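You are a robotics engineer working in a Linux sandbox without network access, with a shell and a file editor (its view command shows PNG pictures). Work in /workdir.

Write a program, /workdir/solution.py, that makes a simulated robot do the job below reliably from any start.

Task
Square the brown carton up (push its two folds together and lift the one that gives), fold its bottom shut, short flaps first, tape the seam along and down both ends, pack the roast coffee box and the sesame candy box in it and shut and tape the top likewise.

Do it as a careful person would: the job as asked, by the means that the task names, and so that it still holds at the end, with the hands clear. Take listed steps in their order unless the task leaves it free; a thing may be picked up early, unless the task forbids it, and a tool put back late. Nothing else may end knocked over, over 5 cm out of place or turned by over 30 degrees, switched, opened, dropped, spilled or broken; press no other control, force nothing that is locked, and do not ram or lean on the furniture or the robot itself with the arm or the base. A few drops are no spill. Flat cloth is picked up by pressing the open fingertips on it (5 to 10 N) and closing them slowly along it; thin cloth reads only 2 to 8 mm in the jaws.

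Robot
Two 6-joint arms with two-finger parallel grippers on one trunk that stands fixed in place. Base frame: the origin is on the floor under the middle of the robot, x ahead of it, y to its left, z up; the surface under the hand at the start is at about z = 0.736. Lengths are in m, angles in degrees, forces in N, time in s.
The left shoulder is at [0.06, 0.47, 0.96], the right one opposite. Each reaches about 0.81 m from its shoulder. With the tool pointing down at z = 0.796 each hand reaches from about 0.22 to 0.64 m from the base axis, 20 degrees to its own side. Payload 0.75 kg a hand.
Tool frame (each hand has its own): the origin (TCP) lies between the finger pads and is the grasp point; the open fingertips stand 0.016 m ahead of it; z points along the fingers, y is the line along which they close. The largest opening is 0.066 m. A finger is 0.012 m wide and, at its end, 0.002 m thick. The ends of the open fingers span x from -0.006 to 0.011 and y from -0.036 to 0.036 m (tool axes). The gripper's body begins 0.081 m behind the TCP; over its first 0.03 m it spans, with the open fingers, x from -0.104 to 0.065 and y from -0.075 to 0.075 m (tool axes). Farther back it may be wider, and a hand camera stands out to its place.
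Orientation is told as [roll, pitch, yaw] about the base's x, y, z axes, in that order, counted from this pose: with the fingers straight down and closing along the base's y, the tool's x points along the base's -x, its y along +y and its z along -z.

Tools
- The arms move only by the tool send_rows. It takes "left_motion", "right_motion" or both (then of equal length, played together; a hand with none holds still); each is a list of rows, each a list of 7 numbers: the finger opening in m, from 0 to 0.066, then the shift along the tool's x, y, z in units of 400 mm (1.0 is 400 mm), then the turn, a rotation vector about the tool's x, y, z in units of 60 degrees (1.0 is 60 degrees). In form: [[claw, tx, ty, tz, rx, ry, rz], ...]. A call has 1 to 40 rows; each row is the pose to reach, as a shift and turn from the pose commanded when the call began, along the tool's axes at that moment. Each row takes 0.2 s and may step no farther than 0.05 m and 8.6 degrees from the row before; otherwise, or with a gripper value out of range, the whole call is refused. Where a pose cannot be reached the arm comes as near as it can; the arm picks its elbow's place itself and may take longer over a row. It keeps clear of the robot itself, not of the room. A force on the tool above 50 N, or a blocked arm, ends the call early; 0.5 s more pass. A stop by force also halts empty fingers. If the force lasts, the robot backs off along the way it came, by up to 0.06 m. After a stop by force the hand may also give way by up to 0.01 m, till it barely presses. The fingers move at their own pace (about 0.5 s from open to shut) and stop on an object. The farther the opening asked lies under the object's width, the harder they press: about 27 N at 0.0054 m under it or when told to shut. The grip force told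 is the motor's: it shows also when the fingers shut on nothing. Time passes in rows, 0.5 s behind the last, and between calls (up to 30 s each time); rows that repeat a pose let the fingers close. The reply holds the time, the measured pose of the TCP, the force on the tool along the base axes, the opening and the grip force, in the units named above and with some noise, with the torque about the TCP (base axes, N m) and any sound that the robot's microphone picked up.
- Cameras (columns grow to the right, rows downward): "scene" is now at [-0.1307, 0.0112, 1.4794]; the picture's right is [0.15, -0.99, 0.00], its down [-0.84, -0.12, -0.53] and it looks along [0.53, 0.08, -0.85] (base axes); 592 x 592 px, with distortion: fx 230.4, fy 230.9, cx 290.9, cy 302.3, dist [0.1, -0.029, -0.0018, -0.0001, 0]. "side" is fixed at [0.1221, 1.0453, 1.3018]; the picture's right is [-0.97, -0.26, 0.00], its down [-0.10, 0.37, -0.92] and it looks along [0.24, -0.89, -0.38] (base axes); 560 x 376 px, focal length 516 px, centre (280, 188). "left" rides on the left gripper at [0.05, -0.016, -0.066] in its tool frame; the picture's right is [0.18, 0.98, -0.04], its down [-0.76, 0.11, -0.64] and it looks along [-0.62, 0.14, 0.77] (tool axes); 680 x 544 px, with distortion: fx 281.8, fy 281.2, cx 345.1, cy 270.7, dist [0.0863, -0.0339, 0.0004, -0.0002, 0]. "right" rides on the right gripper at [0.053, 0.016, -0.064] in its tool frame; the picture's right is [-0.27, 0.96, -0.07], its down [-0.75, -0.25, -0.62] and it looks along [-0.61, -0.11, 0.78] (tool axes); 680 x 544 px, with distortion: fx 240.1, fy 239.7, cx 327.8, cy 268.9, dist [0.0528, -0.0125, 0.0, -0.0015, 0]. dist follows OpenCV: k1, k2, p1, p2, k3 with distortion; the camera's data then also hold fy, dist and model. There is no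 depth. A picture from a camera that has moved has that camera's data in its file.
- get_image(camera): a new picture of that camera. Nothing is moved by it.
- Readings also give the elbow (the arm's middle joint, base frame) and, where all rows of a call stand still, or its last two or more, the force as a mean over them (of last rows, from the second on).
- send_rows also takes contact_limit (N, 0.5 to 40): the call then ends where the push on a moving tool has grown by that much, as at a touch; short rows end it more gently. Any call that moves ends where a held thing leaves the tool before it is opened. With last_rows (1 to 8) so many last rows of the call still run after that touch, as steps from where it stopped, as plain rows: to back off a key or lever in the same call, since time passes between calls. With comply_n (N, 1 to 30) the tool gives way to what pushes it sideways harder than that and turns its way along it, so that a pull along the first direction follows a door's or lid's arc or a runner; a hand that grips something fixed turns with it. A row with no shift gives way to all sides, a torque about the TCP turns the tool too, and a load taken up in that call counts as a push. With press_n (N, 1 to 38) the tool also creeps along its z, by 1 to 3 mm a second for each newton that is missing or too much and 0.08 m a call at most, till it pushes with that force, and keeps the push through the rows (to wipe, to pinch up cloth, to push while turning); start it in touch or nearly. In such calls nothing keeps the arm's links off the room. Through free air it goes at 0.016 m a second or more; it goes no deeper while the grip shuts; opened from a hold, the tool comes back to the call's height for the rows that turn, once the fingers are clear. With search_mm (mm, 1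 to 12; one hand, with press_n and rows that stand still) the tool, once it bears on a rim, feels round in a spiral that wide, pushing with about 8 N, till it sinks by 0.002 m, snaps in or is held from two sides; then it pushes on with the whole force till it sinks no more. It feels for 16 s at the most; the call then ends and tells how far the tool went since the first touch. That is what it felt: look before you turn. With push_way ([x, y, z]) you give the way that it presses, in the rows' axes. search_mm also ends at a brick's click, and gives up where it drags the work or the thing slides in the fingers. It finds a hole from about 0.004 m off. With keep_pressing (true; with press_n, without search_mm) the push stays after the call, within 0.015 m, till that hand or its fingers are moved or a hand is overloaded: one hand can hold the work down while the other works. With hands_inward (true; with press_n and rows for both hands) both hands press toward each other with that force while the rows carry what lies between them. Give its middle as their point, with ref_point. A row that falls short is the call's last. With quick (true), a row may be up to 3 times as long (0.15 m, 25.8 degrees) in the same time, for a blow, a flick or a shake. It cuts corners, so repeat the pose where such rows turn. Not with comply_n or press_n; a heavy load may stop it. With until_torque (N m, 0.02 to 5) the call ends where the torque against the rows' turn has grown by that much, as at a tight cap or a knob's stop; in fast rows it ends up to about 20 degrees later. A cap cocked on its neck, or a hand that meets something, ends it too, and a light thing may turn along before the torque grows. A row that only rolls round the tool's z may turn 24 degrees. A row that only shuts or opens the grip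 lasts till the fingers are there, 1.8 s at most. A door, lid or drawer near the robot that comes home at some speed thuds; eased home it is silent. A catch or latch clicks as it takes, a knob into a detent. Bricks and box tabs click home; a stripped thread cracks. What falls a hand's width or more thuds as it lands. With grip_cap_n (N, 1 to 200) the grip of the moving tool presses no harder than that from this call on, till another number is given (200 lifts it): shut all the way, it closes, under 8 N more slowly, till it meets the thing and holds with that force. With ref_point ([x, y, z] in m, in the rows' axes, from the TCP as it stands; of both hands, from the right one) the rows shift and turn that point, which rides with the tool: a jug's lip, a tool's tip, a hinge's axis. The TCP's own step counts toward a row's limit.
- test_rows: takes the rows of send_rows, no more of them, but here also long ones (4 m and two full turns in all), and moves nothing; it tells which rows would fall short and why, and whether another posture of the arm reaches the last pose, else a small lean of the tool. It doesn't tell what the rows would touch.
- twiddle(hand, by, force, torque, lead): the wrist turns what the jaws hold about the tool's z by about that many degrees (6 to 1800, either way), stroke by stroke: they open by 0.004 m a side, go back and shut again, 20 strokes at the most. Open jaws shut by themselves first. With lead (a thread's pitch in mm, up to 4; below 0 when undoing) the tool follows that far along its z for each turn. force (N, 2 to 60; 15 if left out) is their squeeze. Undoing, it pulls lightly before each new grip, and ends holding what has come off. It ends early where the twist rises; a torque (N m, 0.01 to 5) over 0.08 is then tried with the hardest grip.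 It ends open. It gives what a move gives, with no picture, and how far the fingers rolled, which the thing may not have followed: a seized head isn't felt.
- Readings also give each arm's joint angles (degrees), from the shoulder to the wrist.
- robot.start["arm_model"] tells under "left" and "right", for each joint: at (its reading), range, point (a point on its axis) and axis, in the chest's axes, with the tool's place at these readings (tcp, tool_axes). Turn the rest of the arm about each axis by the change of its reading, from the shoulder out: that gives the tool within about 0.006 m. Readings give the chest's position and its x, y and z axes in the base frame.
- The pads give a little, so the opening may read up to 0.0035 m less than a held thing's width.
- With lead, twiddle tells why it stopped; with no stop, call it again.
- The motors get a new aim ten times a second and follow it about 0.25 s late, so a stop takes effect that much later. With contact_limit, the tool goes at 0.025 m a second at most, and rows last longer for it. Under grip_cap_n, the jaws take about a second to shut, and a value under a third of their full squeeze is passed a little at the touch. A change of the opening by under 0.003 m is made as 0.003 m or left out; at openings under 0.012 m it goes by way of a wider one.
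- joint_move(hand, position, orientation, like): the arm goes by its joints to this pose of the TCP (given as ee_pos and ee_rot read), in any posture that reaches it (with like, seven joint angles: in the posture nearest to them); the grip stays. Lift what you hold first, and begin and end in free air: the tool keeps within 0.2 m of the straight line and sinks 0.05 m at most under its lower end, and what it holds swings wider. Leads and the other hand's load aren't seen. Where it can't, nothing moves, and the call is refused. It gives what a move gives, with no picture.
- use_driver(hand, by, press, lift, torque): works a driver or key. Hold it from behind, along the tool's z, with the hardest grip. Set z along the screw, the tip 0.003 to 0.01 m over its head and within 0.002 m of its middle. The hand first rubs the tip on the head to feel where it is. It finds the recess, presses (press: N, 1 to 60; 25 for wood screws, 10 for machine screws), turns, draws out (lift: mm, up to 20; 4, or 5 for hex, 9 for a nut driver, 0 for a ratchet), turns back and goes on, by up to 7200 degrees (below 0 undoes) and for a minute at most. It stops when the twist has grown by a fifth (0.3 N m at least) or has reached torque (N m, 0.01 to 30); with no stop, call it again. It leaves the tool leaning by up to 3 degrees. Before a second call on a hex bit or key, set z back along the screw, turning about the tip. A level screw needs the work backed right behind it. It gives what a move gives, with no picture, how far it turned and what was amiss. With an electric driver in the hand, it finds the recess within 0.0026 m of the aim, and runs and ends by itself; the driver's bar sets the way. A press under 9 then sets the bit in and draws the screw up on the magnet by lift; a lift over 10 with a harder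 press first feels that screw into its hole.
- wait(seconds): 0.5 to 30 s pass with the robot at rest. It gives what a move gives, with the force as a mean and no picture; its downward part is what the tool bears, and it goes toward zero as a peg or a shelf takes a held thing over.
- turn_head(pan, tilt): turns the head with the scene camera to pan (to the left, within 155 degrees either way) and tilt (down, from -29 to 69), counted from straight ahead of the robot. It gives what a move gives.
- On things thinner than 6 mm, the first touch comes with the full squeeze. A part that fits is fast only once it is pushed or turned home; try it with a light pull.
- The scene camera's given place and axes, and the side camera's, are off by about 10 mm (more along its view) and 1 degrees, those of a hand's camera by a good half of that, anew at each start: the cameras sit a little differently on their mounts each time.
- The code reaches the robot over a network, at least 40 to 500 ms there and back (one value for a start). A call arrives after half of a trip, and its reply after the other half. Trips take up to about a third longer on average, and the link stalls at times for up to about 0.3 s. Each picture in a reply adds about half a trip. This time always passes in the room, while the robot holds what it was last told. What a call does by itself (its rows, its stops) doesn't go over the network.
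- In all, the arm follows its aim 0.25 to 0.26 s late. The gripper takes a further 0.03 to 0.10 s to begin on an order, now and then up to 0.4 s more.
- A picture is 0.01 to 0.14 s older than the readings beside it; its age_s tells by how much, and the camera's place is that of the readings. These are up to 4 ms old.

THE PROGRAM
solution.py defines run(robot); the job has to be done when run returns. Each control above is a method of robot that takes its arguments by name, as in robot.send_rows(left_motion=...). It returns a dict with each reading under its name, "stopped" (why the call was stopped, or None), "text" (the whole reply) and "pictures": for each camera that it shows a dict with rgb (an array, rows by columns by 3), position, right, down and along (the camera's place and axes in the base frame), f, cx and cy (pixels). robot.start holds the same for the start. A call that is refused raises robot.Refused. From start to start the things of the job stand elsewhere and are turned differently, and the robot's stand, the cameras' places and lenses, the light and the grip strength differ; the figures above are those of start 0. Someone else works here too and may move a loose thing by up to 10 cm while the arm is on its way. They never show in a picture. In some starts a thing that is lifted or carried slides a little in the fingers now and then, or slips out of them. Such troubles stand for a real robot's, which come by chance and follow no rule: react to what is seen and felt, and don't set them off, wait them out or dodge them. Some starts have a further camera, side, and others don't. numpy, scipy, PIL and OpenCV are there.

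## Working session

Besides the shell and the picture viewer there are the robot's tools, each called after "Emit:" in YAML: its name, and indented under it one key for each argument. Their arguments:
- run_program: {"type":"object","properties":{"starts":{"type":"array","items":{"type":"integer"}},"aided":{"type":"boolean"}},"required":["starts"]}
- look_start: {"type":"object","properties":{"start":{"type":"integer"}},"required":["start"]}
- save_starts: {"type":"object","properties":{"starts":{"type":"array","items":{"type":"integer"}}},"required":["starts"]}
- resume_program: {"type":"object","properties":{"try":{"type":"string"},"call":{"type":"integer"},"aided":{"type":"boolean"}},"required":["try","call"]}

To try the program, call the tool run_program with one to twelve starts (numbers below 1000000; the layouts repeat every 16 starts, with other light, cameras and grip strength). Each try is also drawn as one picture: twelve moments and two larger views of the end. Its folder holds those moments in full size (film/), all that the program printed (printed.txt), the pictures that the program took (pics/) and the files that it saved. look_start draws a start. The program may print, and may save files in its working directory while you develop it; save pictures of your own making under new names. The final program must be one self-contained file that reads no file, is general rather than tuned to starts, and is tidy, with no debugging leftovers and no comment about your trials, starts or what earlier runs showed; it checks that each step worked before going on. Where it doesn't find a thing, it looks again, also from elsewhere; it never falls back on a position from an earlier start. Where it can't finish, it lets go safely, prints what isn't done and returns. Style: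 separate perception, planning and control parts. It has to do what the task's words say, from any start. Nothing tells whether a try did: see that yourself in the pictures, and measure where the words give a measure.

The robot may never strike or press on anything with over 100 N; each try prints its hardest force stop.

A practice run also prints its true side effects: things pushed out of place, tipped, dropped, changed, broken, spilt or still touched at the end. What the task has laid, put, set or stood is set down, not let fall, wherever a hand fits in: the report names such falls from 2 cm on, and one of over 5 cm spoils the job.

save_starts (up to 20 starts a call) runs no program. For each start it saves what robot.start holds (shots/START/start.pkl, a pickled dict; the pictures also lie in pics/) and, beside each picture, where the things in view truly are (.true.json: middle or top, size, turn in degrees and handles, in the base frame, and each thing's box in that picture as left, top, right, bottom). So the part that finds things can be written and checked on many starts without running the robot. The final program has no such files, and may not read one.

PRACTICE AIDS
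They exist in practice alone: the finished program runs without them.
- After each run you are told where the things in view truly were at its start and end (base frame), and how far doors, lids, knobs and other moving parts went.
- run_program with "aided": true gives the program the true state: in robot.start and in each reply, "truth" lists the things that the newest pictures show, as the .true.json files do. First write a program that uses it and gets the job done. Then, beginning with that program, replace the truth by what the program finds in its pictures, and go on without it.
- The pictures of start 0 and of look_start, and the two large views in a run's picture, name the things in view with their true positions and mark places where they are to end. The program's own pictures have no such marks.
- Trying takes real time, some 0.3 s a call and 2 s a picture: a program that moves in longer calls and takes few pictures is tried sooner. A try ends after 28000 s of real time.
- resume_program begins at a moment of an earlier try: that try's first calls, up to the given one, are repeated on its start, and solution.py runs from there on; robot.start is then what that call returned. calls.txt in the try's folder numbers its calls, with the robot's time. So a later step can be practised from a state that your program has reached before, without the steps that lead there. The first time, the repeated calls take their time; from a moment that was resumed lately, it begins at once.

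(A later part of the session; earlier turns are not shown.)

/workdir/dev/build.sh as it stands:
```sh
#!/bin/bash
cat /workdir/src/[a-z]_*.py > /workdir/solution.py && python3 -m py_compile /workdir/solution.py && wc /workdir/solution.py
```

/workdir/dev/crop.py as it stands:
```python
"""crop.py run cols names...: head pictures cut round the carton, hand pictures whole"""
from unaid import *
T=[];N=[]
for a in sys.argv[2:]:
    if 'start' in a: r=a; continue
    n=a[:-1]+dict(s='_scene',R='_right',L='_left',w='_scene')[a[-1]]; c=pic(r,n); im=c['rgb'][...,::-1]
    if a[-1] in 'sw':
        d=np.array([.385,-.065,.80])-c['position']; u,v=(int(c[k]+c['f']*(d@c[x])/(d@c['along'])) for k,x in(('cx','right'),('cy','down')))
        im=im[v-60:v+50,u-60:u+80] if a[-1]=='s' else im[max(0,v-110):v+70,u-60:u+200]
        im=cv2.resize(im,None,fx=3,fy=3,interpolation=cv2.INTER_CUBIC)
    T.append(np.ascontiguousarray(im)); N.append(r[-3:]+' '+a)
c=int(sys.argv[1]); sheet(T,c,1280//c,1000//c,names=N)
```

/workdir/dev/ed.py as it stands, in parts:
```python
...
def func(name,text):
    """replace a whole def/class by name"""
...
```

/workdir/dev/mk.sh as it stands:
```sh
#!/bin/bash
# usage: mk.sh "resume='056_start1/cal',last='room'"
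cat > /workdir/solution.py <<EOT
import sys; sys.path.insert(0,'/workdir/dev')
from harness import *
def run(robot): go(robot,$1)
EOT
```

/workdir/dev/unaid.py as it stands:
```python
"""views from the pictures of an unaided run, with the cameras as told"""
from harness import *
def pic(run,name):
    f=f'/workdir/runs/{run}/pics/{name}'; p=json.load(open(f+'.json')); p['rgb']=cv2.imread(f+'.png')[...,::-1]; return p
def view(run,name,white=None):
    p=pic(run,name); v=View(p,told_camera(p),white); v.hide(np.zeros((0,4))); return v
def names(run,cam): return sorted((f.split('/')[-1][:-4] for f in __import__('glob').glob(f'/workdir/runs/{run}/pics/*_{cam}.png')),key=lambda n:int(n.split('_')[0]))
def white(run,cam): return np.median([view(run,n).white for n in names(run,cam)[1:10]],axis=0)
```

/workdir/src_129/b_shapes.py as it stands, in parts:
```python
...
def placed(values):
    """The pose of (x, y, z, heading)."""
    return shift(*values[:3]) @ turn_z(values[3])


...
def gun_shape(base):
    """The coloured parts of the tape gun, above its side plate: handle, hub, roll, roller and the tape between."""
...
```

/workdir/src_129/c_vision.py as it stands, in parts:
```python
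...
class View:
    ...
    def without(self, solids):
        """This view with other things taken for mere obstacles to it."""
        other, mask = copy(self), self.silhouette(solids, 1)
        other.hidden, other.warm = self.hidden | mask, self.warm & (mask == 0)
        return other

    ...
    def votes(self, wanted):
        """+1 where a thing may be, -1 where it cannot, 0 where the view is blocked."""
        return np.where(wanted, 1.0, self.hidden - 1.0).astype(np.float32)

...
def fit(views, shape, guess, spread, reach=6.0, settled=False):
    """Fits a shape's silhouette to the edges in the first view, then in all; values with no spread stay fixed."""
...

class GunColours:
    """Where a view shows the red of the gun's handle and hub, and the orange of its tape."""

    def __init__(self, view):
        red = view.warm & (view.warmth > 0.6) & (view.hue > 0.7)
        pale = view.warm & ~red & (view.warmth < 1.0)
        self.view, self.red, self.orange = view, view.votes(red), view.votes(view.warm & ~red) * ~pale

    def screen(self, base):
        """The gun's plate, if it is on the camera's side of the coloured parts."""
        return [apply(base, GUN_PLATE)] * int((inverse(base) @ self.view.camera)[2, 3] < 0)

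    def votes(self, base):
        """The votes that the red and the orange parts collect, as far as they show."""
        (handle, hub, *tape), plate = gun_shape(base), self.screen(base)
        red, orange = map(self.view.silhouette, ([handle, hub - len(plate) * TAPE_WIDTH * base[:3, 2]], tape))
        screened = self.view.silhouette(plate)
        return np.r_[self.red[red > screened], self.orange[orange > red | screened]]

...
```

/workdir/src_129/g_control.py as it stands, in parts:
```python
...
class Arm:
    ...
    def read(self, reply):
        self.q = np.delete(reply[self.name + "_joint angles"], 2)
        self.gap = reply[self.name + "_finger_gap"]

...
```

View /tmp/m.png

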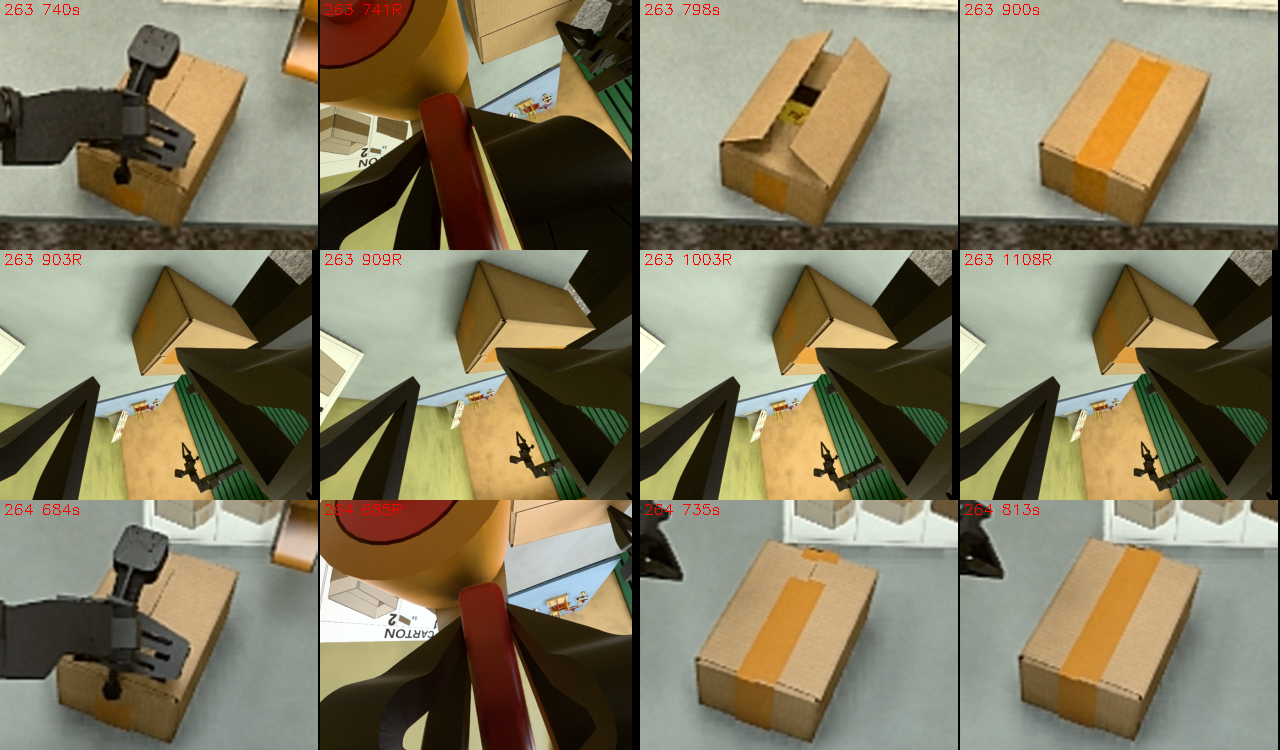

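```bash
cd /workdir; dev/mk.sh "last=None"; cat solution.py
```

```text
import sys; sys.path.insert(0,'/workdir/dev')
from harness import *
def run(robot): go(robot,last=None)
```

Emit:
run_program:
  starts: [263,264,268,271]
  aided: true

```text
start 263: the program ran to its end; ended at 1467 s after 884 calls; force stops 0; side effects: none; picture: runs/130_start263/film.png
truly, at the start (base frame, m): brown carton middle [0.405, -0.184, 0.744], turned -79.0 degrees; roast coffee box middle [0.41, 0.041, 0.774], turned -62.0 degrees; brown carton inside top [0.361, -0.193, 0.821], turned -79.0 degrees; sesame candy box middle [0.589, -0.058, 0.764], turned -98.0 degrees; brown carton left wall middle [0.398, -0.15, 0.751], turned to 2.0 degrees (shut 90.0, open 0.0); brown carton back wall middle [0.433, -0.332, 0.753], turned to 178.0 degrees (shut 90.0, open 0.0); brown carton left bottom flap middle [0.315, -0.166, 0.751], turned to 0.0 degrees (shut 90.0, open 0.0); brown carton left top flap middle [0.482, -0.134, 0.751], turned to 0.0 degrees (shut 90.0, open 0.0); brown carton back top flap middle [0.52, -0.315, 0.753], turned to 0.0 degrees (shut 90.0, open 0.0); brown carton back bottom flap middle [0.346, -0.348, 0.753], turned to 0.0 degrees (shut 90.0, open 0.0); brown carton front bottom flap middle [0.318, -0.201, 0.744], turned to 0.0 degrees (shut 90.0, open 0.0); brown carton front top flap middle [0.492, -0.168, 0.744], turned to 0.0 degrees (shut 90.0, open 0.0); red tape gun middle [0.482, -0.599, 0.771], turned -38.0 degrees; carton leaflet middle [0.807, -0.316, 0.875], turned -95.0 degrees
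truly, at the end (base frame, m): brown carton middle [0.361, -0.147, 0.795], turned 154.0 degrees; roast coffee box middle [0.337, -0.047, 0.782], turned -115.0 degrees; sesame candy box middle [0.414, -0.083, 0.77], turned -116.0 degrees; red tape gun middle [0.499, -0.617, 0.771], turned -47.0 degrees
truly, parts that move: brown carton left wall turns from 90 (shut) to 0 (open) degrees: 2 at the start, 2 to 135 on the way, 88.1 at the end; brown carton back wall turns from 90 (shut) to 0 (open) degrees: 178 at the start, 45 to 178 on the way, 91.9 at the end; brown carton left bottom flap turns from 90 (shut) to 0 (open) degrees: 0 at the start, -4.8 to 97.5 on the way, 89.7 at the end; brown carton left top flap turns from 90 (shut) to 0 (open) degrees: 0 at the start, -0.4 to 103.9 on the way, 90 at the end; brown carton back top flap turns from 90 (shut) to 0 (open) degrees: 0 at the start, -24.2 to 90.6 on the way, 90.3 at the end; brown carton back bottom flap turns from 90 (shut) to 0 (open) degrees: 0 at the start, -21.6 to 90.6 on the way, 90 at the end; brown carton front bottom flap turns from 90 (shut) to 0 (open) degrees: 0 at the start, -82.2 to 90.3 on the way, 90 at the end; brown carton front top flap turns from 90 (shut) to 0 (open) degrees: 0 at the start, -82.2 to 90.3 on the way, 90.3 at the end
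STOP 83 swing:132<travel:139<put_box:283 stopped in row 14 (left hand): the held thing left the tool; the commanded pose is now the measured one
84 Trying again, because stopped in row 14 (left hand): the held thing left the tool; the com
STOP 133 take_box:263<set_aside:294<make_room:223 stopped in row 1 (right hand): the held thing left the tool; the commanded pose is now the measured one
134 Trying again, because stopped in row 1 (right hand): the held thing left the tool; the com
158 Trying again, because the fingers missed the sesame candy box
STOP 489 swing:132<travel:139<bring_gun:686 stopped in row 1 (right hand): the held thing left the tool; the commanded pose is now the measured one
494 Trying again, because the tape gun does not sit in the hand
reached park 884 1467.2

start 264: the program ran to its end; ended at 1203 s after 742 calls; force stops 0; side effects: none; picture: runs/130_start264/film.png
truly, at the start (base frame, m): roast coffee box middle [0.484, 0.013, 0.759], turned -1.0 degrees; brown carton inside top [0.312, -0.149, 0.809], turned -106.0 degrees; sesame candy box middle [0.359, 0.098, 0.75], turned 5.0 degrees; brown carton back top flap middle [0.399, -0.329, 0.742], turned to 0.0 degrees (shut 90.0, open 0.0); brown carton back wall middle [0.313, -0.305, 0.742], turned to 178.0 degrees (shut 90.0, open 0.0); brown carton front top flap middle [0.44, -0.185, 0.733], turned to 0.0 degrees (shut 90.0, open 0.0); red tape gun middle [0.355, -0.547, 0.76], turned 5.0 degrees; carton leaflet middle [0.701, -0.285, 0.864], turned -92.0 degrees; brown carton left top flap middle [0.446, -0.15, 0.739], turned to 0.0 degrees (shut 90.0, open 0.0); brown carton back bottom flap middle [0.228, -0.281, 0.742], turned to 0.0 degrees (shut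 90.0, open 0.0); yellow lantern pane middle [0.415, 0.898, 0.789], turned -93.0 degrees; brown carton left wall middle [0.364, -0.127, 0.739], turned to 2.0 degrees (shut 90.0, open 0.0); red lantern pane middle [0.474, 0.895, 0.789], turned -93.0 degrees; green lantern pane middle [0.525, 0.893, 0.789], turned -93.0 degrees; brown carton front bottom flap middle [0.269, -0.136, 0.733], turned to 0.0 degrees (shut 90.0, open 0.0); brown carton left bottom flap middle [0.283, -0.104, 0.739], turned to 0.0 degrees (shut 90.0, open 0.0)
truly, at the end (base frame, m): brown carton middle [0.366, -0.133, 0.783], turned 154.0 degrees; roast coffee box middle [0.344, -0.035, 0.766], turned -113.0 degrees; brown carton inside top [0.4, -0.064, 0.739], turned 154.0 degrees; sesame candy box middle [0.421, -0.071, 0.756], turned -113.0 degrees; red tape gun middle [0.354, -0.544, 0.76], turned 5.0 degrees
truly, parts that move: brown carton back top flap turns from 90 (shut) to 0 (open) degrees: 0 at the start, -26.5 to 90.5 on the way, 90.3 at the end; brown carton back wall turns from 90 (shut) to 0 (open) degrees: 178 at the start, 45 to 178 on the way, 92.5 at the end; brown carton front top flap turns from 90 (shut) to 0 (open) degrees: 0 at the start, -83.1 to 90.3 on the way, 90.3 at the end; brown carton left top flap turns from 90 (shut) to 0 (open) degrees: 0 at the start, -0.3 to 101.8 on the way, 90 at the end; brown carton back bottom flap turns from 90 (shut) to 0 (open) degrees: 0 at the start, -24.7 to 90.7 on the way, 90 at the end; brown carton left wall turns from 90 (shut) to 0 (open) degrees: 2 at the start, 2 to 135 on the way, 87.5 at the end; brown carton front bottom flap turns from 90 (shut) to 0 (open) degrees: 0 at the start, -83.2 to 90.3 on the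 way, 90 at the end; brown carton left bottom flap turns from 90 (shut) to 0 (open) degrees: 0 at the start, -5 to 103 on the way, 89.7 at the end
reached park 742 1202.5

start 268: the program ran to its end; ended at 1462 s after 819 calls; force stops 1, the hardest at 51 N; side effects: none; picture: runs/130_start268/film.png
truly, at the start (base frame, m): roast coffee box middle [0.406, 0.014, 0.776], turned 104.0 degrees; brown carton inside top [0.577, -0.158, 0.824], turned 177.0 degrees; sesame candy box middle [0.517, 0.035, 0.766], turned 172.0 degrees; brown carton right top flap middle [0.386, -0.279, 0.75], turned to -0.0 degrees (shut 90.0, open 0.0); brown carton right wall middle [0.39, -0.194, 0.75], turned to 2.0 degrees (shut 90.0, open 0.0); brown carton back top flap middle [0.421, -0.284, 0.756], turned to 0.0 degrees (shut 90.0, open 0.0); brown carton back wall middle [0.425, -0.196, 0.756], turned to 178.0 degrees (shut 90.0, open 0.0); brown carton right bottom flap middle [0.394, -0.109, 0.75], turned to -0.0 degrees (shut 90.0, open 0.0); brown carton back bottom flap middle [0.429, -0.107, 0.756], turned to 0.0 degrees (shut 90.0, open 0.0); brown carton front top flap middle [0.571, -0.291, 0.747], turned to 0.0 degrees (shut 90.0, open 0.0); brown carton left top flap middle [0.606, -0.289, 0.754], turned to 0.0 degrees (shut 90.0, open 0.0); brown carton left wall middle [0.61, -0.204, 0.754], turned to 2.0 degrees (shut 90.0, open 0.0); brown carton front bottom flap middle [0.579, -0.114, 0.747], turned to 0.0 degrees (shut 90.0, open 0.0)
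truly, at the end (base frame, m): brown carton middle [0.351, -0.137, 0.798], turned 155.0 degrees; roast coffee box middle [0.325, -0.037, 0.783], turned 68.0 degrees; brown carton inside top [0.384, -0.068, 0.753], turned 155.0 degrees; sesame candy box middle [0.396, -0.073, 0.771], turned 65.0 degrees; red tape gun middle [0.465, -0.614, 0.774], turned -30.0 degrees; yellow lantern pane middle [0.485, 0.833, 0.806], turned -89.0 degrees
truly, parts that move: brown carton right top flap turns from 90 (shut) to 0 (open) degrees: -0 at the start, -0 to 106 on the way, 90 at the end; brown carton right wall turns from 90 (shut) to 0 (open) degrees: 2 at the start, 2 to 135 on the way, 87.4 at the end; brown carton back top flap turns from 90 (shut) to 0 (open) degrees: 0 at the start, -26.6 to 90.5 on the way, 90.3 at the end; brown carton back wall turns from 90 (shut) to 0 (open) degrees: 178 at the start, 45 to 178 on the way, 92.6 at the end; brown carton right bottom flap turns from 90 (shut) to 0 (open) degrees: -0 at the start, -0.7 to 108.6 on the way, 89.7 at the end; brown carton back bottom flap turns from 90 (shut) to 0 (open) degrees: 0 at the start, -25 to 90.6 on the way, 90 at the end; brown carton front top flap turns from 90 (shut) to 0 (open) degrees: 0 at the start, -83.3 to 90.3 on the way, 90.3 at the end; brown carton left top flap turns from 90 (shut) to 0 (open) degrees: 0 at the start, -0.1 to 104.7 on the way, 90 at the end
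STOP 168 slide_flat:327<lay_out:346 stopped in row 1 (right hand): the force on the tool passed its limit at 51 N (the readings are from after the stop); the commanded pose is now the measured one
169 Trying again, because stopped in row 1 (right hand): the force on the tool passed its limi
STOP 181 swing:132<travel:139<slide_flat:322 right hand out of reach, approached as far as the arm can: row 24 (row 24: the arm can't take that pose from this posture; short by 0.01 m and 3.0 degrees)
STOP 553 take_box:263<pack:892 stopped in row 3 (left hand): the held thing left the tool; the commanded pose is now the measured one
554 Trying again, because stopped in row 3 (left hand): the held thing left the tool; the comm
STOP 805 swing:132<travel:139<peer:146 right hand out of reach, approached as far as the arm can: row 4 (row 4: the arm can't take that pose from this posture; short by 0.011 m and 2.0 degrees)
reached park 819 1462.0

start 271: the program ran to its end; ended at 1180 s after 632 calls; force stops 0; side effects: gift carton back top is still touched; gift carton front top is still touched; picture: runs/130_start271/film.png
truly, at the start (base frame, m): brown carton middle [0.38, -0.028, 0.747], turned -83.0 degrees; roast coffee box middle [0.384, 0.143, 0.776], turned -139.0 degrees; brown carton inside top [0.335, -0.034, 0.824], turned -83.0 degrees; sesame candy box middle [0.259, 0.225, 0.766], turned 88.0 degrees; brown carton front bottom flap middle [0.292, -0.039, 0.747], turned to 0.0 degrees (shut 90.0, open 0.0); brown carton left bottom flap middle [0.291, -0.004, 0.753], turned to 0.0 degrees (shut 90.0, open 0.0); brown carton left wall middle [0.376, 0.007, 0.753], turned to 2.0 degrees (shut 90.0, open 0.0); brown carton back wall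 middle [0.398, -0.177, 0.756], turned to 178.0 degrees (shut 90.0, open 0.0); brown carton back bottom flap middle [0.309, -0.188, 0.756], turned to 0.0 degrees (shut 90.0, open 0.0); brown carton front top flap middle [0.468, -0.018, 0.747], turned to 0.0 degrees (shut 90.0, open 0.0); brown carton left top flap middle [0.46, 0.017, 0.753], turned to 0.0 degrees (shut 90.0, open 0.0); brown carton back top flap middle [0.486, -0.167, 0.756], turned to 0.0 degrees (shut 90.0, open 0.0); red tape gun middle [0.509, -0.432, 0.774], turned 60.0 degrees; carton leaflet middle [0.768, -0.03, 0.878], turned -80.0 degrees
truly, at the end (base frame, m): brown carton middle [0.358, -0.131, 0.798], turned 156.0 degrees; roast coffee box middle [0.327, -0.034, 0.783], turned 68.0 degrees; brown carton inside top [0.389, -0.061, 0.753], turned 156.0 degrees; sesame candy box middle [0.4, -0.06, 0.771], turned 67.0 degrees; brown carton right top flap middle [0.319, -0.029, 0.844], turned to 90.0 degrees (shut 90.0, open 0.0); brown carton back top flap middle [0.399, -0.023, 0.848], turned to 90.3 degrees (shut 90.0, open 0.0); brown carton front top flap middle [0.373, -0.096, 0.848], turned to 90.3 degrees (shut 90.0, open 0.0); brown carton right wall middle [0.284, -0.015, 0.798], turned to 87.6 degrees (shut 90.0, open 0.0); red tape gun middle [0.513, -0.428, 0.774], turned 59.0 degrees; brown carton back wall middle [0.414, 0.012, 0.798], turned to 92.4 degrees (shut 90.0, open 0.0); brown carton back bottom flap middle [0.399, -0.023, 0.747], turned to 90.0 degrees (shut 90.0, open 0.0); brown carton left top flap middle [0.453, -0.091, 0.844], turned to 90.0 degrees (shut 90.0, open 0.0); brown carton front bottom flap middle [0.373, -0.096, 0.747], turned to 90.0 degrees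 (shut 90.0, open 0.0); brown carton left bottom flap middle [0.453, -0.091, 0.751], turned to 89.7 degrees (shut 90.0, open 0.0); brown carton left wall middle [0.488, -0.105, 0.798], turned to 87.6 degrees (shut 90.0, open 0.0); carton leaflet middle [0.768, -0.03, 0.878], turned -80.0 degrees
truly, parts that move: brown carton front bottom flap turns from 90 (shut) to 0 (open) degrees: 0 at the start, -82.8 to 90.3 on the way, 90 at the end; brown carton left bottom flap turns from 90 (shut) to 0 (open) degrees: 0 at the start, -5 to 103.4 on the way, 89.7 at the end; brown carton left wall turns from 90 (shut) to 0 (open) degrees: 2 at the start, 2 to 135 on the way, 87.6 at the end; brown carton back wall turns from 90 (shut) to 0 (open) degrees: 178 at the start, 45 to 178 on the way, 92.4 at the end; brown carton back bottom flap turns from 90 (shut) to 0 (open) degrees: 0 at the start, -25.1 to 90.6 on the way, 90 at the end; brown carton front top flap turns from 90 (shut) to 0 (open) degrees: 0 at the start, -82.4 to 90.3 on the way, 90.3 at the end; brown carton left top flap turns from 90 (shut) to 0 (open) degrees: 0 at the start, 0 to 102.5 on the way, 90 at the end; brown carton back top flap turns from 90 (shut) to 0 (open) degrees: 0 at the start, -26.5 to 90.5 on the way, 90.3 at the end
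103 Trying again, because the fingers missed the sesame candy box
605 Trying again, because the tape gun is out of reach
614 Trying again, because the tape gun is out of reach
623 Trying again, because the tape gun is out of reach
FAIL tape2 Failure('the tape gun is out of reach') 632 [953, 804, 670, 21]
```

```bash
cd /workdir/dev; ./build.sh; cat gunsides.py | head -30; grep -h "see_gun" ../runs/130_start271/log.txt | cut -c1-230; time python3 guntrue.py 130 130
```

```text
  2846  15667 136003 /workdir/solution.py
"""find_gun on the pictures of guns that landed on another side"""
from harness import *
import glob
def told(f):
    p=json.load(open(f[:-3]+'json')); p['rgb']=cv2.imread(f)[...,::-1]; v=View(p,told_camera(p)); v.hide(np.zeros((0,4))); return v
F=lib.fit_gun; R=[]
def f2(c,r,s): o=F(c,r,s); R.append(f'{gun_side(r)}:{o[0]:.0f}/{LAST[-1].support:.2f}/{LAST[-1].points}'); return o
lib.fit_gun=f2
if __name__=='__main__':
    T=[]
    for r,bench,up in(('119_start238',.736,90),('119_start239',.745,90),('115_start233',.738,90),('092_start49',.743,0)):
        for f in sorted(glob.glob(f'/workdir/runs/{r}/pics/*_scene.png'))[-3:]+sorted(glob.glob(f'/workdir/runs/{r}/pics/*_right.png'))[-2:]:
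            v=told(f); c=Carton(placed((.385,-.06,0,-25)),90,SHUT,up).resting(bench); c=find_carton([v],[c],SHUT_SPREAD,bench) or c
            v=v.without(c.shape()); R.clear(); t=time.time(); g=find_gun([v],bench)
            print(f[14:],R,g is not None and (gun_side(g),placing(gun_footing(g))),f'{time.time()-t:.1f}s')
            T.append(draw(v,[gun_shape(g)] if g is not None else [],3 if 'scene' in f else 1))
    sheet(T,5,330,240)
64 see_gun [choose_places:208] [ 0.507 -0.432  0.744] 60 err [3 3 0] handle [4 2 0] sup [0.95, 0.44, 0.58, 0.55, 0.36, 0.95] 1.8s
162 see_gun [choose_places:208<calibrate_again:203] [ 0.507 -0.432  0.744] 60 err [3 3 0] handle [4 2 0] sup [0.94, 0.38, 0.51, 0.57, 0.36, 0.94] 1.7s
324 see_gun [lift_gun:667<tape:804] [ 0.507 -0.432  0.744] 60 err [3 3 0] handle [4 2 0] sup [0.93, 0.34, 0.49, 0.54, 0.28, 0.93] 1.6s
328 see_gun [grip_gun:622<lift_gun:674<tape:804] [ 0.507 -0.432  0.744] 60 err [3 3 0] handle [4 2 0] sup [0.87, 0.21, 0.31, 0.27, 0.11, 0.87, 0.76, 0.1, 0.49, 0.12, 0.06, 0.76, 0.95, 0.39, 0.49, 0.55, 0.21, 0.95] 5.5s
384 see_gun [restore_gun:716<tape:808] [ 0.511 -0.429  0.744] 59 err [3 2 0] handle [4 1 0] sup [0.88, 0.28, 0.49, 0.45, 0.37, 0.88] 1.6s
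601 see_gun [lift_gun:667<tape:804] [ 0.511 -0.429  0.744] 59 err [3 2 0] handle [4 1 0] sup [0.95, 0.38, 0.53, 0.55, 0.38, 0.95] 1.8s
605 see_gun [grip_gun:622<lift_gun:674<tape:804] [ 0.419 -0.58   0.801] -121 err [ -90 -150   -1] handle [ 8 10 -4] sup [0.88, 0.21, 0.31, 0.29, 0.13, 0.88, 0.78, 0.1, 0.64, 0.35, 0.09, 0.78] 4.0s
610 see_gun [lift_gun:667<tape:804] [ 0.511 -0.429  0.744] 59 err [3 2 0] handle [4 1 0] sup [0.94, 0.38, 0.51, 0.55, 0.4, 0.39] 2.0s
614 see_gun [grip_gun:622<lift_gun:674<tape:804] [ 0.417 -0.582  0.801] -121 err [ -92 -152   -1] handle [ 6  8 -4] sup [0.89, 0.2, 0.31, 0.29, 0.17, 0.89, 0.76, 0.08, 0.57, 0.34, 0.09, 0.76] 4.4s
619 see_gun [lift_gun:667<tape:804] [ 0.511 -0.429  0.744] 59 err [3 2 0] handle [4 1 0] sup [0.93, 0.39, 0.51, 0.55, 0.4, 0.4] 1.7s
623 see_gun [grip_gun:622<lift_gun:674<tape:804] [ 0.418 -0.581  0.801] -121 err [ -90 -151   -1] handle [ 8  9 -4] sup [0.89, 0.21, 0.32, 0.28, 0.23, 0.89, 0.75, 0.07, 0.55, 0.09, 0.12, 0.75] 4.0s
628 see_gun [lift_gun:667<tape:804] [ 0.511 -0.429  0.744] 59 err [3 2 0] handle [4 1 0] sup [0.91, 0.38, 0.52, 0.56, 0.4, 0.4] 1.8s
632 see_gun [grip_gun:622<lift_gun:674<tape:804] [ 0.417 -0.583  0.801] -121 err [ -92 -153   -1] handle [ 6  7 -4] sup [0.89, 0.21, 0.31, 0.28, 0.23, 0.89, 0.78, 0.08, 0.63, 0.34, 0.09, 0.78] 4.1s
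130_start271/v328_gun.pkl [ 504 -435  773] 0 False 9000 ([0.41, 0.16], 0.17, 0.21) ['plate:-2499/0.87/215', 'belly:-0/0.21/45', 'hub:-0/0.31/56', 'back:-0/0.27/69', 'nose:-0/0.11/26', 'plate:-2499/0.87/215']
130_start271/v605_gun.pkl [ 508 -431  773] 0 False 9000 ([0.41, 0.17], 0.18, 0.21) ['plate:-1366/0.88/220', 'belly:-0/0.21/45', 'hub:-0/0.31/55', 'back:-0/0.29/74', 'nose:-0/0.13/37', 'plate:-1366/0.88/220']
130_start271/v614_gun.pkl [ 508 -431  773] 0 False 9000 ([0.41, 0.17], 0.18, 0.2) ['plate:-715/0.89/220', 'belly:-0/0.20/43', 'hub:-0/0.31/55', 'back:-0/0.29/74', 'nose:-0/0.17/27', 'plate:-715/0.89/220']
130_start271/v623_gun.pkl [ 508 -431  773] 0 False 9000 ([0.41, 0.16], 0.18, 0.21) ['plate:-1697/0.89/219', 'belly:-0/0.21/45', 'hub:-0/0.32/57', 'back:-0/0.28/72', 'nose:-0/0.23/36', 'plate:-1697/0.89/219']
130_start271/v632_gun.pkl [ 508 -431  773] 0 False 9000 ([0.41, 0.17], 0.18, 0.21) ['plate:-975/0.89/221', 'belly:-0/0.21/44', 'hub:-0/0.31/56', 'back:-0/0.28/73', 'nose:-0/0.23/38', 'plate:-975/0.89/221']
Counter({np.True_: 29, False: 5})
(0.32, [0.32], 0.86, '130_start263/v579')
(0.58, [0.58], 0.86, '130_start268/v484')
(0.61, [0.61], 0.82, '130_start268/v800')
(0.79, [0.79], 0.91, '130_start271/v628')
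(0.79, [0.79], 0.93, '130_start271/v619')
(0.79, [0.79], 0.94, '130_start271/v610')
(0.79, [0.79], 0.95, '130_start271/v064')
(0.8, [0.8], 0.85, '130_start264/v362')
(0.8, [0.8], 0.86, '130_start264/v741')
(0.8, [0.8], 0.87, '130_start264/v064')
(0.8, [0.8], 0.88, '130_start271/v384')
(0.81, [0.81], 0.91, '130_start268/v266')
real	1m14.358s
user	1m12.713s
sys	0m0.968s
```

```bash
cd /workdir/dev; cat ed.py | head -30; python3 - <<'EOF'
p='/workdir/src/c_vision.py'; s=open(p).read()
old=s[s.index('class GunColours:'):s.index('    def screen(self, base):')]
new='''class GunColours:
    """Where a view shows the red of the gun's handle and hub, and the orange of its tape; glare makes both paler."""

    def __init__(self, view):
        red = view.warm & (view.hue > 0.7) & (view.warmth * view.hue > 0.42)
        glare = (view.rgb[..., 0] > 1.25) & (view.warmth > 0.1)
        orange = view.warm & ~red
        pale = orange & (view.warmth < 1.0) | glare & ~view.warm
        self.view, self.red, self.orange = view, view.votes(red) * (red | ~glare), view.votes(orange) * ~pale

'''
s=s.replace(old,new); open(p,'w').write(s)
EOF
(python3 guntrue.py 130 130 > /tmp/a.txt 2>&1 &) ; timeout 560 python3 guntrue.py 120 120 > /tmp/b.txt 2>&1; cat /tmp/a.txt | head -9; cat /tmp/b.txt | head
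```

```text
import glob
def sub(a,b,n=1):
    fs=[f for f in sorted(glob.glob('/workdir/src/[a-z]_*.py')) if a in open(f).read()]; c=sum(open(f).read().count(a) for f in fs)
    assert c and (n==0 or c==n),(c,a)
    for f in fs: s=open(f).read(); open(f,'w').write(s.replace(a,b))
def func(name,text):
    """replace a whole def/class by name"""
    import re
    hits=[]
    for f in sorted(glob.glob('/workdir/src/[a-z]_*.py')):
        L=open(f).read().split('\n')
        hits+=[(f,i) for i,l in enumerate(L) if re.match(r'\s*(def|class) '+name+r'\b',l) and len(l)-len(l.lstrip())<=4]
    assert len(hits)==1,(name,hits)
    f,i=hits[0]; L=open(f).read().split('\n'); ind=len(L[i])-len(L[i].lstrip()); j=i+1
    while j<len(L) and (not L[j].strip() or len(L[j])-len(L[j].lstrip())>ind): j+=1
    if text:
        while not L[j-1].strip(): j-=1
    open(f,'w').write('\n'.join(L[:i]+(text.strip('\n').split('\n') if text else [])+L[j:]))

def stmt(start,text):
    """replace the (possibly multi-line) logical line that begins with `start`; text is indented like it"""
    hits=[(f,i) for f in sorted(glob.glob('/workdir/src/[a-z]_*.py')) for i,l in enumerate(open(f).read().split('\n')) if l.strip().startswith(start)]
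    assert len(hits)==1,(start,hits)
    f,i=hits[0]; L=open(f).read().split('\n'); ind=L[i][:len(L[i])-len(L[i].lstrip())]; j=i; d=0
    while True:
        d+=sum(map(L[j].count,'([{'))-sum(map(L[j].count,')]}')); j+=1
        if d<=0: break
    open(f,'w').write('\n'.join(L[:i]+[ind+l if l else '' for l in text.split('\n')]+L[j:]))
Counter({np.True_: 34})
(0.33, [0.33], 0.86, '130_start263/v579')
(0.58, [0.58], 0.86, '130_start268/v484')
(0.61, [0.61], 0.82, '130_start268/v800')
(0.64, [0.81, 0.63], 0.87, '130_start271/v328')
(0.65, [0.81, 0.64], 0.88, '130_start271/v605')
(0.65, [0.81, 0.64], 0.89, '130_start271/v623')
(0.66, [0.81, 0.65], 0.89, '130_start271/v614')
(0.66, [0.81, 0.65], 0.89, '130_start271/v632')
120_start233/v633_gun.pkl [ 439 -219  784] 90 back 16 ([0.45, 0.82], 0.81, 0.81) ['plate:-0/0.22/32', 'belly:0/0.45/80', 'hub:0/0.25/37', 'back:15715/0.81/128', 'nose:-0/0.41/55', 'back:15716/0.81/128']
Counter({np.True_: 66, np.False_: 1})
(0.53, [0.53], 0.97, '120_start233/v629')
(0.55, [0.55], 0.99, '120_start233/v708')
(0.57, [0.57], 0.99, '120_start233/v980')
(0.6, [0.6], 0.98, '120_start233/v1181')
(0.61, [0.61], 0.95, '120_start233/v824')
(0.61, [0.61], 0.96, '120_start233/v902')
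(0.64, [0.64], 0.96, '120_start233/v1090')
(0.7, [0.52, 0.7], 0.74, '120_start233/v984')
```

```bash
cd /workdir/dev; python3 - <<'EOF'
from ed import *
func('fit_gun','''
def fit_gun(colours, rest, start):
    """How well the views bear out a gun that rests in this way near a footing's (x, y, z, heading), and its base."""
    views = [each.view.without(each.screen(placed(start) @ rest)) for each in colours]
    result = fit(views, lambda values: gun_shape(placed(values) @ rest), start, (0.02, 0.02, 0, 5), 4)
    base = placed(result.values) @ rest
    votes = np.concatenate([each.votes(base) for each in colours])
    plausible = result.good and result.support * (votes > 0).sum() > 0.22 * len(votes)
    by_colour, by_outline = votes.sum() - 0.3 * np.abs(votes).sum(), result.support - 0.8
    return plausible * max(by_colour, by_outline), base
''')
EOF
(python3 guntrue.py 110 129 > /tmp/a.txt 2>&1 &)
cd ../runs; grep -B14 -A3 "^STOP 168" 130_start268/log.txt | cut -c1-210; grep -n "lay_strip\|heard\|held_gun" 130_start263/log.txt | sed -n '/see_held_gun/,$p' | tail -52 | sed 's/<tape:806//' | cut -c1-150
```

```text
  152 262s [slide_flat:333<lay_out:346] l [287  62 769] lag[ 0 -4  1] F[ 0 -1  0] g0.0/24N | r [ 492 -115  768] lag[ 3 -6 -1] F[-4 -9  1] g0.0/24N
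  153 263s [slide_flat:336<lay_out:346] l [286  62 764] lag[ 0 -4 -1] F[-6 10 11] g0.0/25N | r [ 491 -114  762] lag[ 4 -7  0] F[-4 -8  2] g0.0/23N
  154 264s [slide_flat:337<lay_out:346] l [276  68 765] lag[-1 -1 -1] F[ 2 -4 -2] g0.0/24N | r [ 509 -131  763] lag[-3  0 -2] F[-8 -4  2] g0.0/23N
  155 265s [slide_flat:338<lay_out:346] l [274  67 814] lag[1 0 0] F[-1  1 -3] g0.0/25N | r [ 512 -129  818] lag[-6 -2 -6] F[ 3  1 -3] g0.0/24N
157 see_flat [lay_out:344] [0.44  0.028 0.738] -131.3 err [ 2 -1  0] -0.1 sup [0.95, 0.97] 0.2s
  158 271s [swing:132<travel:139<slide_flat:322] l [555 102 827] lag[-3 -2  2] F[-10   4   1] g0.0/24N
  159 277s [swing:132<travel:139<slide_flat:322] r [ 291 -213  830] lag[-3  5 -1] F[ 4  2 -2] g0.0/23N
161 see_flat [slide_flat:323<lay_out:346] [0.44  0.029 0.738] -131.4 err [2 0 0] -0.3 sup [0.94, 0.95] 0.2s
  162 281s [slide_flat:326<lay_out:346] l [557 104 784] lag[-1  1 -1] F[-8  3  2] g0.0/25N | r [ 286 -218  782] lag[-2  5  1] F[-1 -1  1] g0.0/23N
  163 282s [slide_flat:326<lay_out:346] l [558 105 769] lag[-1  0 -1] F[-8  4  2] g0.0/24N | r [ 285 -214  768] lag[-1  0  0] F[-1 -2  3] g0.0/23N
  164 283s [slide_flat:326<lay_out:346] l [560 104 764] lag[-4  0 -3] F[-2  2  2] g0.0/24N | r [ 287 -211  762] lag[-3 -2 -1] F[-1 -2  3] g0.0/23N
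  165 284s [slide_flat:326<lay_out:346] l [555 105 758] lag[-2 -4  2] F[ 9 -4  0] g0.0/24N | r [ 286 -210  760] lag[1 0 0] F[-2 -3  4] g0.0/24N
  166 285s [slide_flat:326<lay_out:346] l [547  97 757] lag[3 1 1] F[ 9 -4 -3] g0.0/24N | r [ 286 -210  760] lag[ 3  3 -1] F[-10 -16  19] g0.0/23N
  167 286s [slide_flat:326<lay_out:346] l [547  93 761] lag[ 1  2 -4] F[ 7 -4 -4] g0.0/24N | r [ 288 -209  760] lag[ 5  5 -2] F[-18 -24  31] g0.0/23N
STOP 168 slide_flat:327<lay_out:346 stopped in row 1 (right hand): the force on the tool passed its limit at 51 N (the readings are from after the stop); the commanded pose is now the measured one
   q [31.2, 59.3, 0.0, 55.5, -149.0, -57.2, 152.6] [36.4, 22.1, 0.0, 137.4, -95.2, -20.3, -9.6]
  169 288s [slide_flat:327<lay_out:346] l [547  93 762] lag[0 0 0] F[ 1  0 -1] g0.0/24N | r [ 287 -209  760] lag[0 0 0] F[-1 -3  7] g0.0/23N
169 Trying again, because stopped in row 1 (right hand): the force on the tool passed its limi
451:  570 952s [lay_strip:788] l [395  16 936] lag[-2  0  1] F[ 0  1 -3] g0.0/15N
452:  571 954s [lay_strip:789] l [ 380   84 1002] lag[1 0 7] F[ 5 -4  0] g0.0/15N
655:816 see_held_gun [bring_gun:687<tape:805] in hand [ 4  1 -1] [ 0.4 -8.8 -0.3] err [2 1 3] handle [2 0 4] sup [0.69, 0.69] 0.4s
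656:  817 1356s [lay_strip:738] r [ 521 -209 1004] lag[-1 -1  1] F[-7 -3 -6] g21.8/20N nose[145 -79 -21]
657:  818 1358s [lay_strip:738] r [ 551 -136  981] lag[ 0 -1  1] F[-8 -6 -5] g21.8/20N nose[140   0 -44]
658:  819 1359s [roll:732<lay_strip:740] r [ 538 -132  981] lag[0 1 1] F[ 9  4 -4] g21.8/20N nose[126  -2 -44]
659:  heard 820 rip
660:  820 1360s [roll:732<lay_strip:742] r [ 532 -124  980] lag[ 7 -7  1] F[11  2 -5] g22.5/20N nose[115   3 -44]
661:  821 1362s [roll:732<lay_strip:748] r [ 513 -113 1013] lag[ 8 -9  3] F[12  4 -4] g22.5/20N nose[112   3 -14]
662:  heard 822 rip
663:  822 1363s [roll:732<lay_strip:751] r [ 512 -113 1022] lag[ 5 -7  2] F[ 4 -2 -8] g22.5/21N nose[112   4  -6]
664:  823 1364s [roll:732<lay_strip:751] r [ 512 -113 1026] lag[ 5 -7  1] F[ 4 -2 -8] g22.5/20N nose[113   4  -2]
665:  824 1365s [roll:732<lay_strip:751] r [ 512 -113 1029] lag[ 5 -8  1] F[ 6 -1 -8] g22.5/20N nose[112   4   1]
666:  825 1365s [roll:732<lay_strip:751] r [ 510 -110 1037] lag[  7 -10  -5] F[ 4 -1 -6] g22.5/20N nose[110   7  10]
667:  826 1366s [roll:732<lay_strip:751] r [ 508 -108 1040] lag[ 10 -12  -5] F[ 2 -2 -6] g22.5/20N nose[106   8  13]
668:  827 1367s [roll:732<lay_strip:751] r [ 507 -108 1043] lag[ 10 -13  -4] F[ 3 -1 -6] g22.5/20N nose[105   8  15]
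669:  828 1368s [roll:732<lay_strip:751] r [ 503 -103 1047] lag[ 15 -17  -5] F[ 1  0 -6] g22.5/20N nose[97 11 19]
670:  829 1369s [roll:732<lay_strip:755] r [ 489  -98 1046] lag[ 16 -16  -1] F[ 7  5 -1] g21.8/20N nose[80  7 19]
671:  heard 830 rip
672:  830 1370s [roll:732<lay_strip:760] r [ 483  -98 1047] lag[ 10 -10  -7] F[7 3 5] g21.8/20N nose[79  8 19]
673:  heard 831 rip
674:  831 1372s [roll:732<lay_strip:761] r [ 462  -91 1047] lag[ 3 -4 -7] F[6 3 6] g21.8/20N nose[57  5 19]
675:  heard 832 rip
676:  832 1374s [roll:732<lay_strip:762] r [ 428  -74 1047] lag[ 1 -3 -7] F[ 5  2 10] g21.8/20N nose[19  6 19]
677:  833 1376s [lay_strip:764] l [327 -42 867] lag[-1  2 -3] F[ 1 -1 -4] g65.5/0N
678:  834 1378s [lay_strip:765] l [326 -42 895] lag[ 0  2 -1] F[ 0  0 -3] g65.5/0N
679:  835 1381s [lay_strip:766] l [398   4 881] lag[-2  0  1] F[-4  3  2] g0.0/16N
680:  836 1382s [lay_strip:767] l [396   4 860] lag[ 0 -1  2] F[1 0 1] g0.0/16N
681:  837 1384s [lay_strip:768] l [395   4 858] lag[ 1 -1  3] F[ 4 -6 18] g0.0/16N
682:  heard 838 rip, rip, rip
683:  838 1388s [roll:732<lay_strip:770] r [ 329  -29 1041] lag[-3  2 -6] F[ 1 -1  5] g21.8/20N nose[-25   1  18]
684:  heard 839 rip, rip
685:  839 1392s [roll:732<lay_strip:770] r [ 230   19 1011] lag[-2  1 -2] F[ 0 -7  1] g22.1/20N nose[-79   1  14]
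686:  heard 840 rip, rip
687:  840 1395s [roll:732<lay_strip:770] r [179  43 983] lag[-2  1  0] F[ 1 -7  2] g22.1/20N nose[-104    0   11]
688:  841 1396s [roll:732<lay_strip:773] r [171  48 974] lag[ 1 -1 -3] F[ 0 -6  4] g22.9/20N nose[-112    2    3]
689:  842 1397s [roll:732<lay_strip:773] r [170  48 973] lag[-1  1 -2] F[ 2 -7  2] g22.9/20N nose[-113    1    2]
690:  843 1398s [roll:732<lay_strip:773] r [169  49 971] lag[-3  1 -1] F[ 2 -7  2] g22.9/20N nose[-114    0    1]
691:  844 1398s [roll:732<lay_strip:773] r [167  50 972] lag[-3  1 -2] F[ 2 -7  2] g22.9/20N nose[-117    0    2]
692:  845 1399s [roll:732<lay_strip:773] r [165  52 971] lag[-4  1 -1] F[ 2 -8  2] g22.9/20N nose[-119    0    1]
693:  846 1400s [roll:732<lay_strip:773] r [161  52 971] lag[-3  1 -1] F[ 2 -7  2] g22.9/20N nose[-123    0    1]
694:  847 1401s [roll:732<lay_strip:773] r [159  54 972] lag[-4  1 -1] F[ 2 -7  2] g22.9/20N nose[-125    0    1]
695:  848 1402s [roll:732<lay_strip:773] r [153  56 971] lag[ 0  0 -1] F[ 1 -6  1] g23.1/20N nose[-133    0    0]
696:  849 1403s [roll:732<lay_strip:773] r [146  57 962] lag[4 1 9] F[ 1 -8 -3] g22.1/20N nose[-141   -5  -12]
697:  850 1404s [roll:732<lay_strip:776] r [161  53 948] lag[-3  0  3] F[-4  2 -2] g22.9/20N nose[-123    0  -21]
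698:  heard 851 rip, snap, rip
699:  851 1405s [roll:732<lay_strip:778] r [163  52 933] lag[-2  0  3] F[-6  3 -1] g23.3/20N nose[-120    0  -37]
700:  heard 852 snap
701:  852 1407s [roll:732<lay_strip:781] r [194  37 958] lag[-4  2  0] F[-3 10 -6] g23.3/20N nose[-117   -1  -38]
702:  853 1410s [lay_strip:787] r [ 138   17 1037] lag[1 1 1] F[ 1 -1 -8] g23.3/20N nose[-160  -42   39]
703:  854 1412s [lay_strip:788] l [398   2 864] lag[-2  1 -2] F[ 0 -1 -3] g0.0/15N
704:  855 1414s [lay_strip:789] l [383  72 932] lag[0 0 2] F[ 4 -4 -2] g0.0/16N
```

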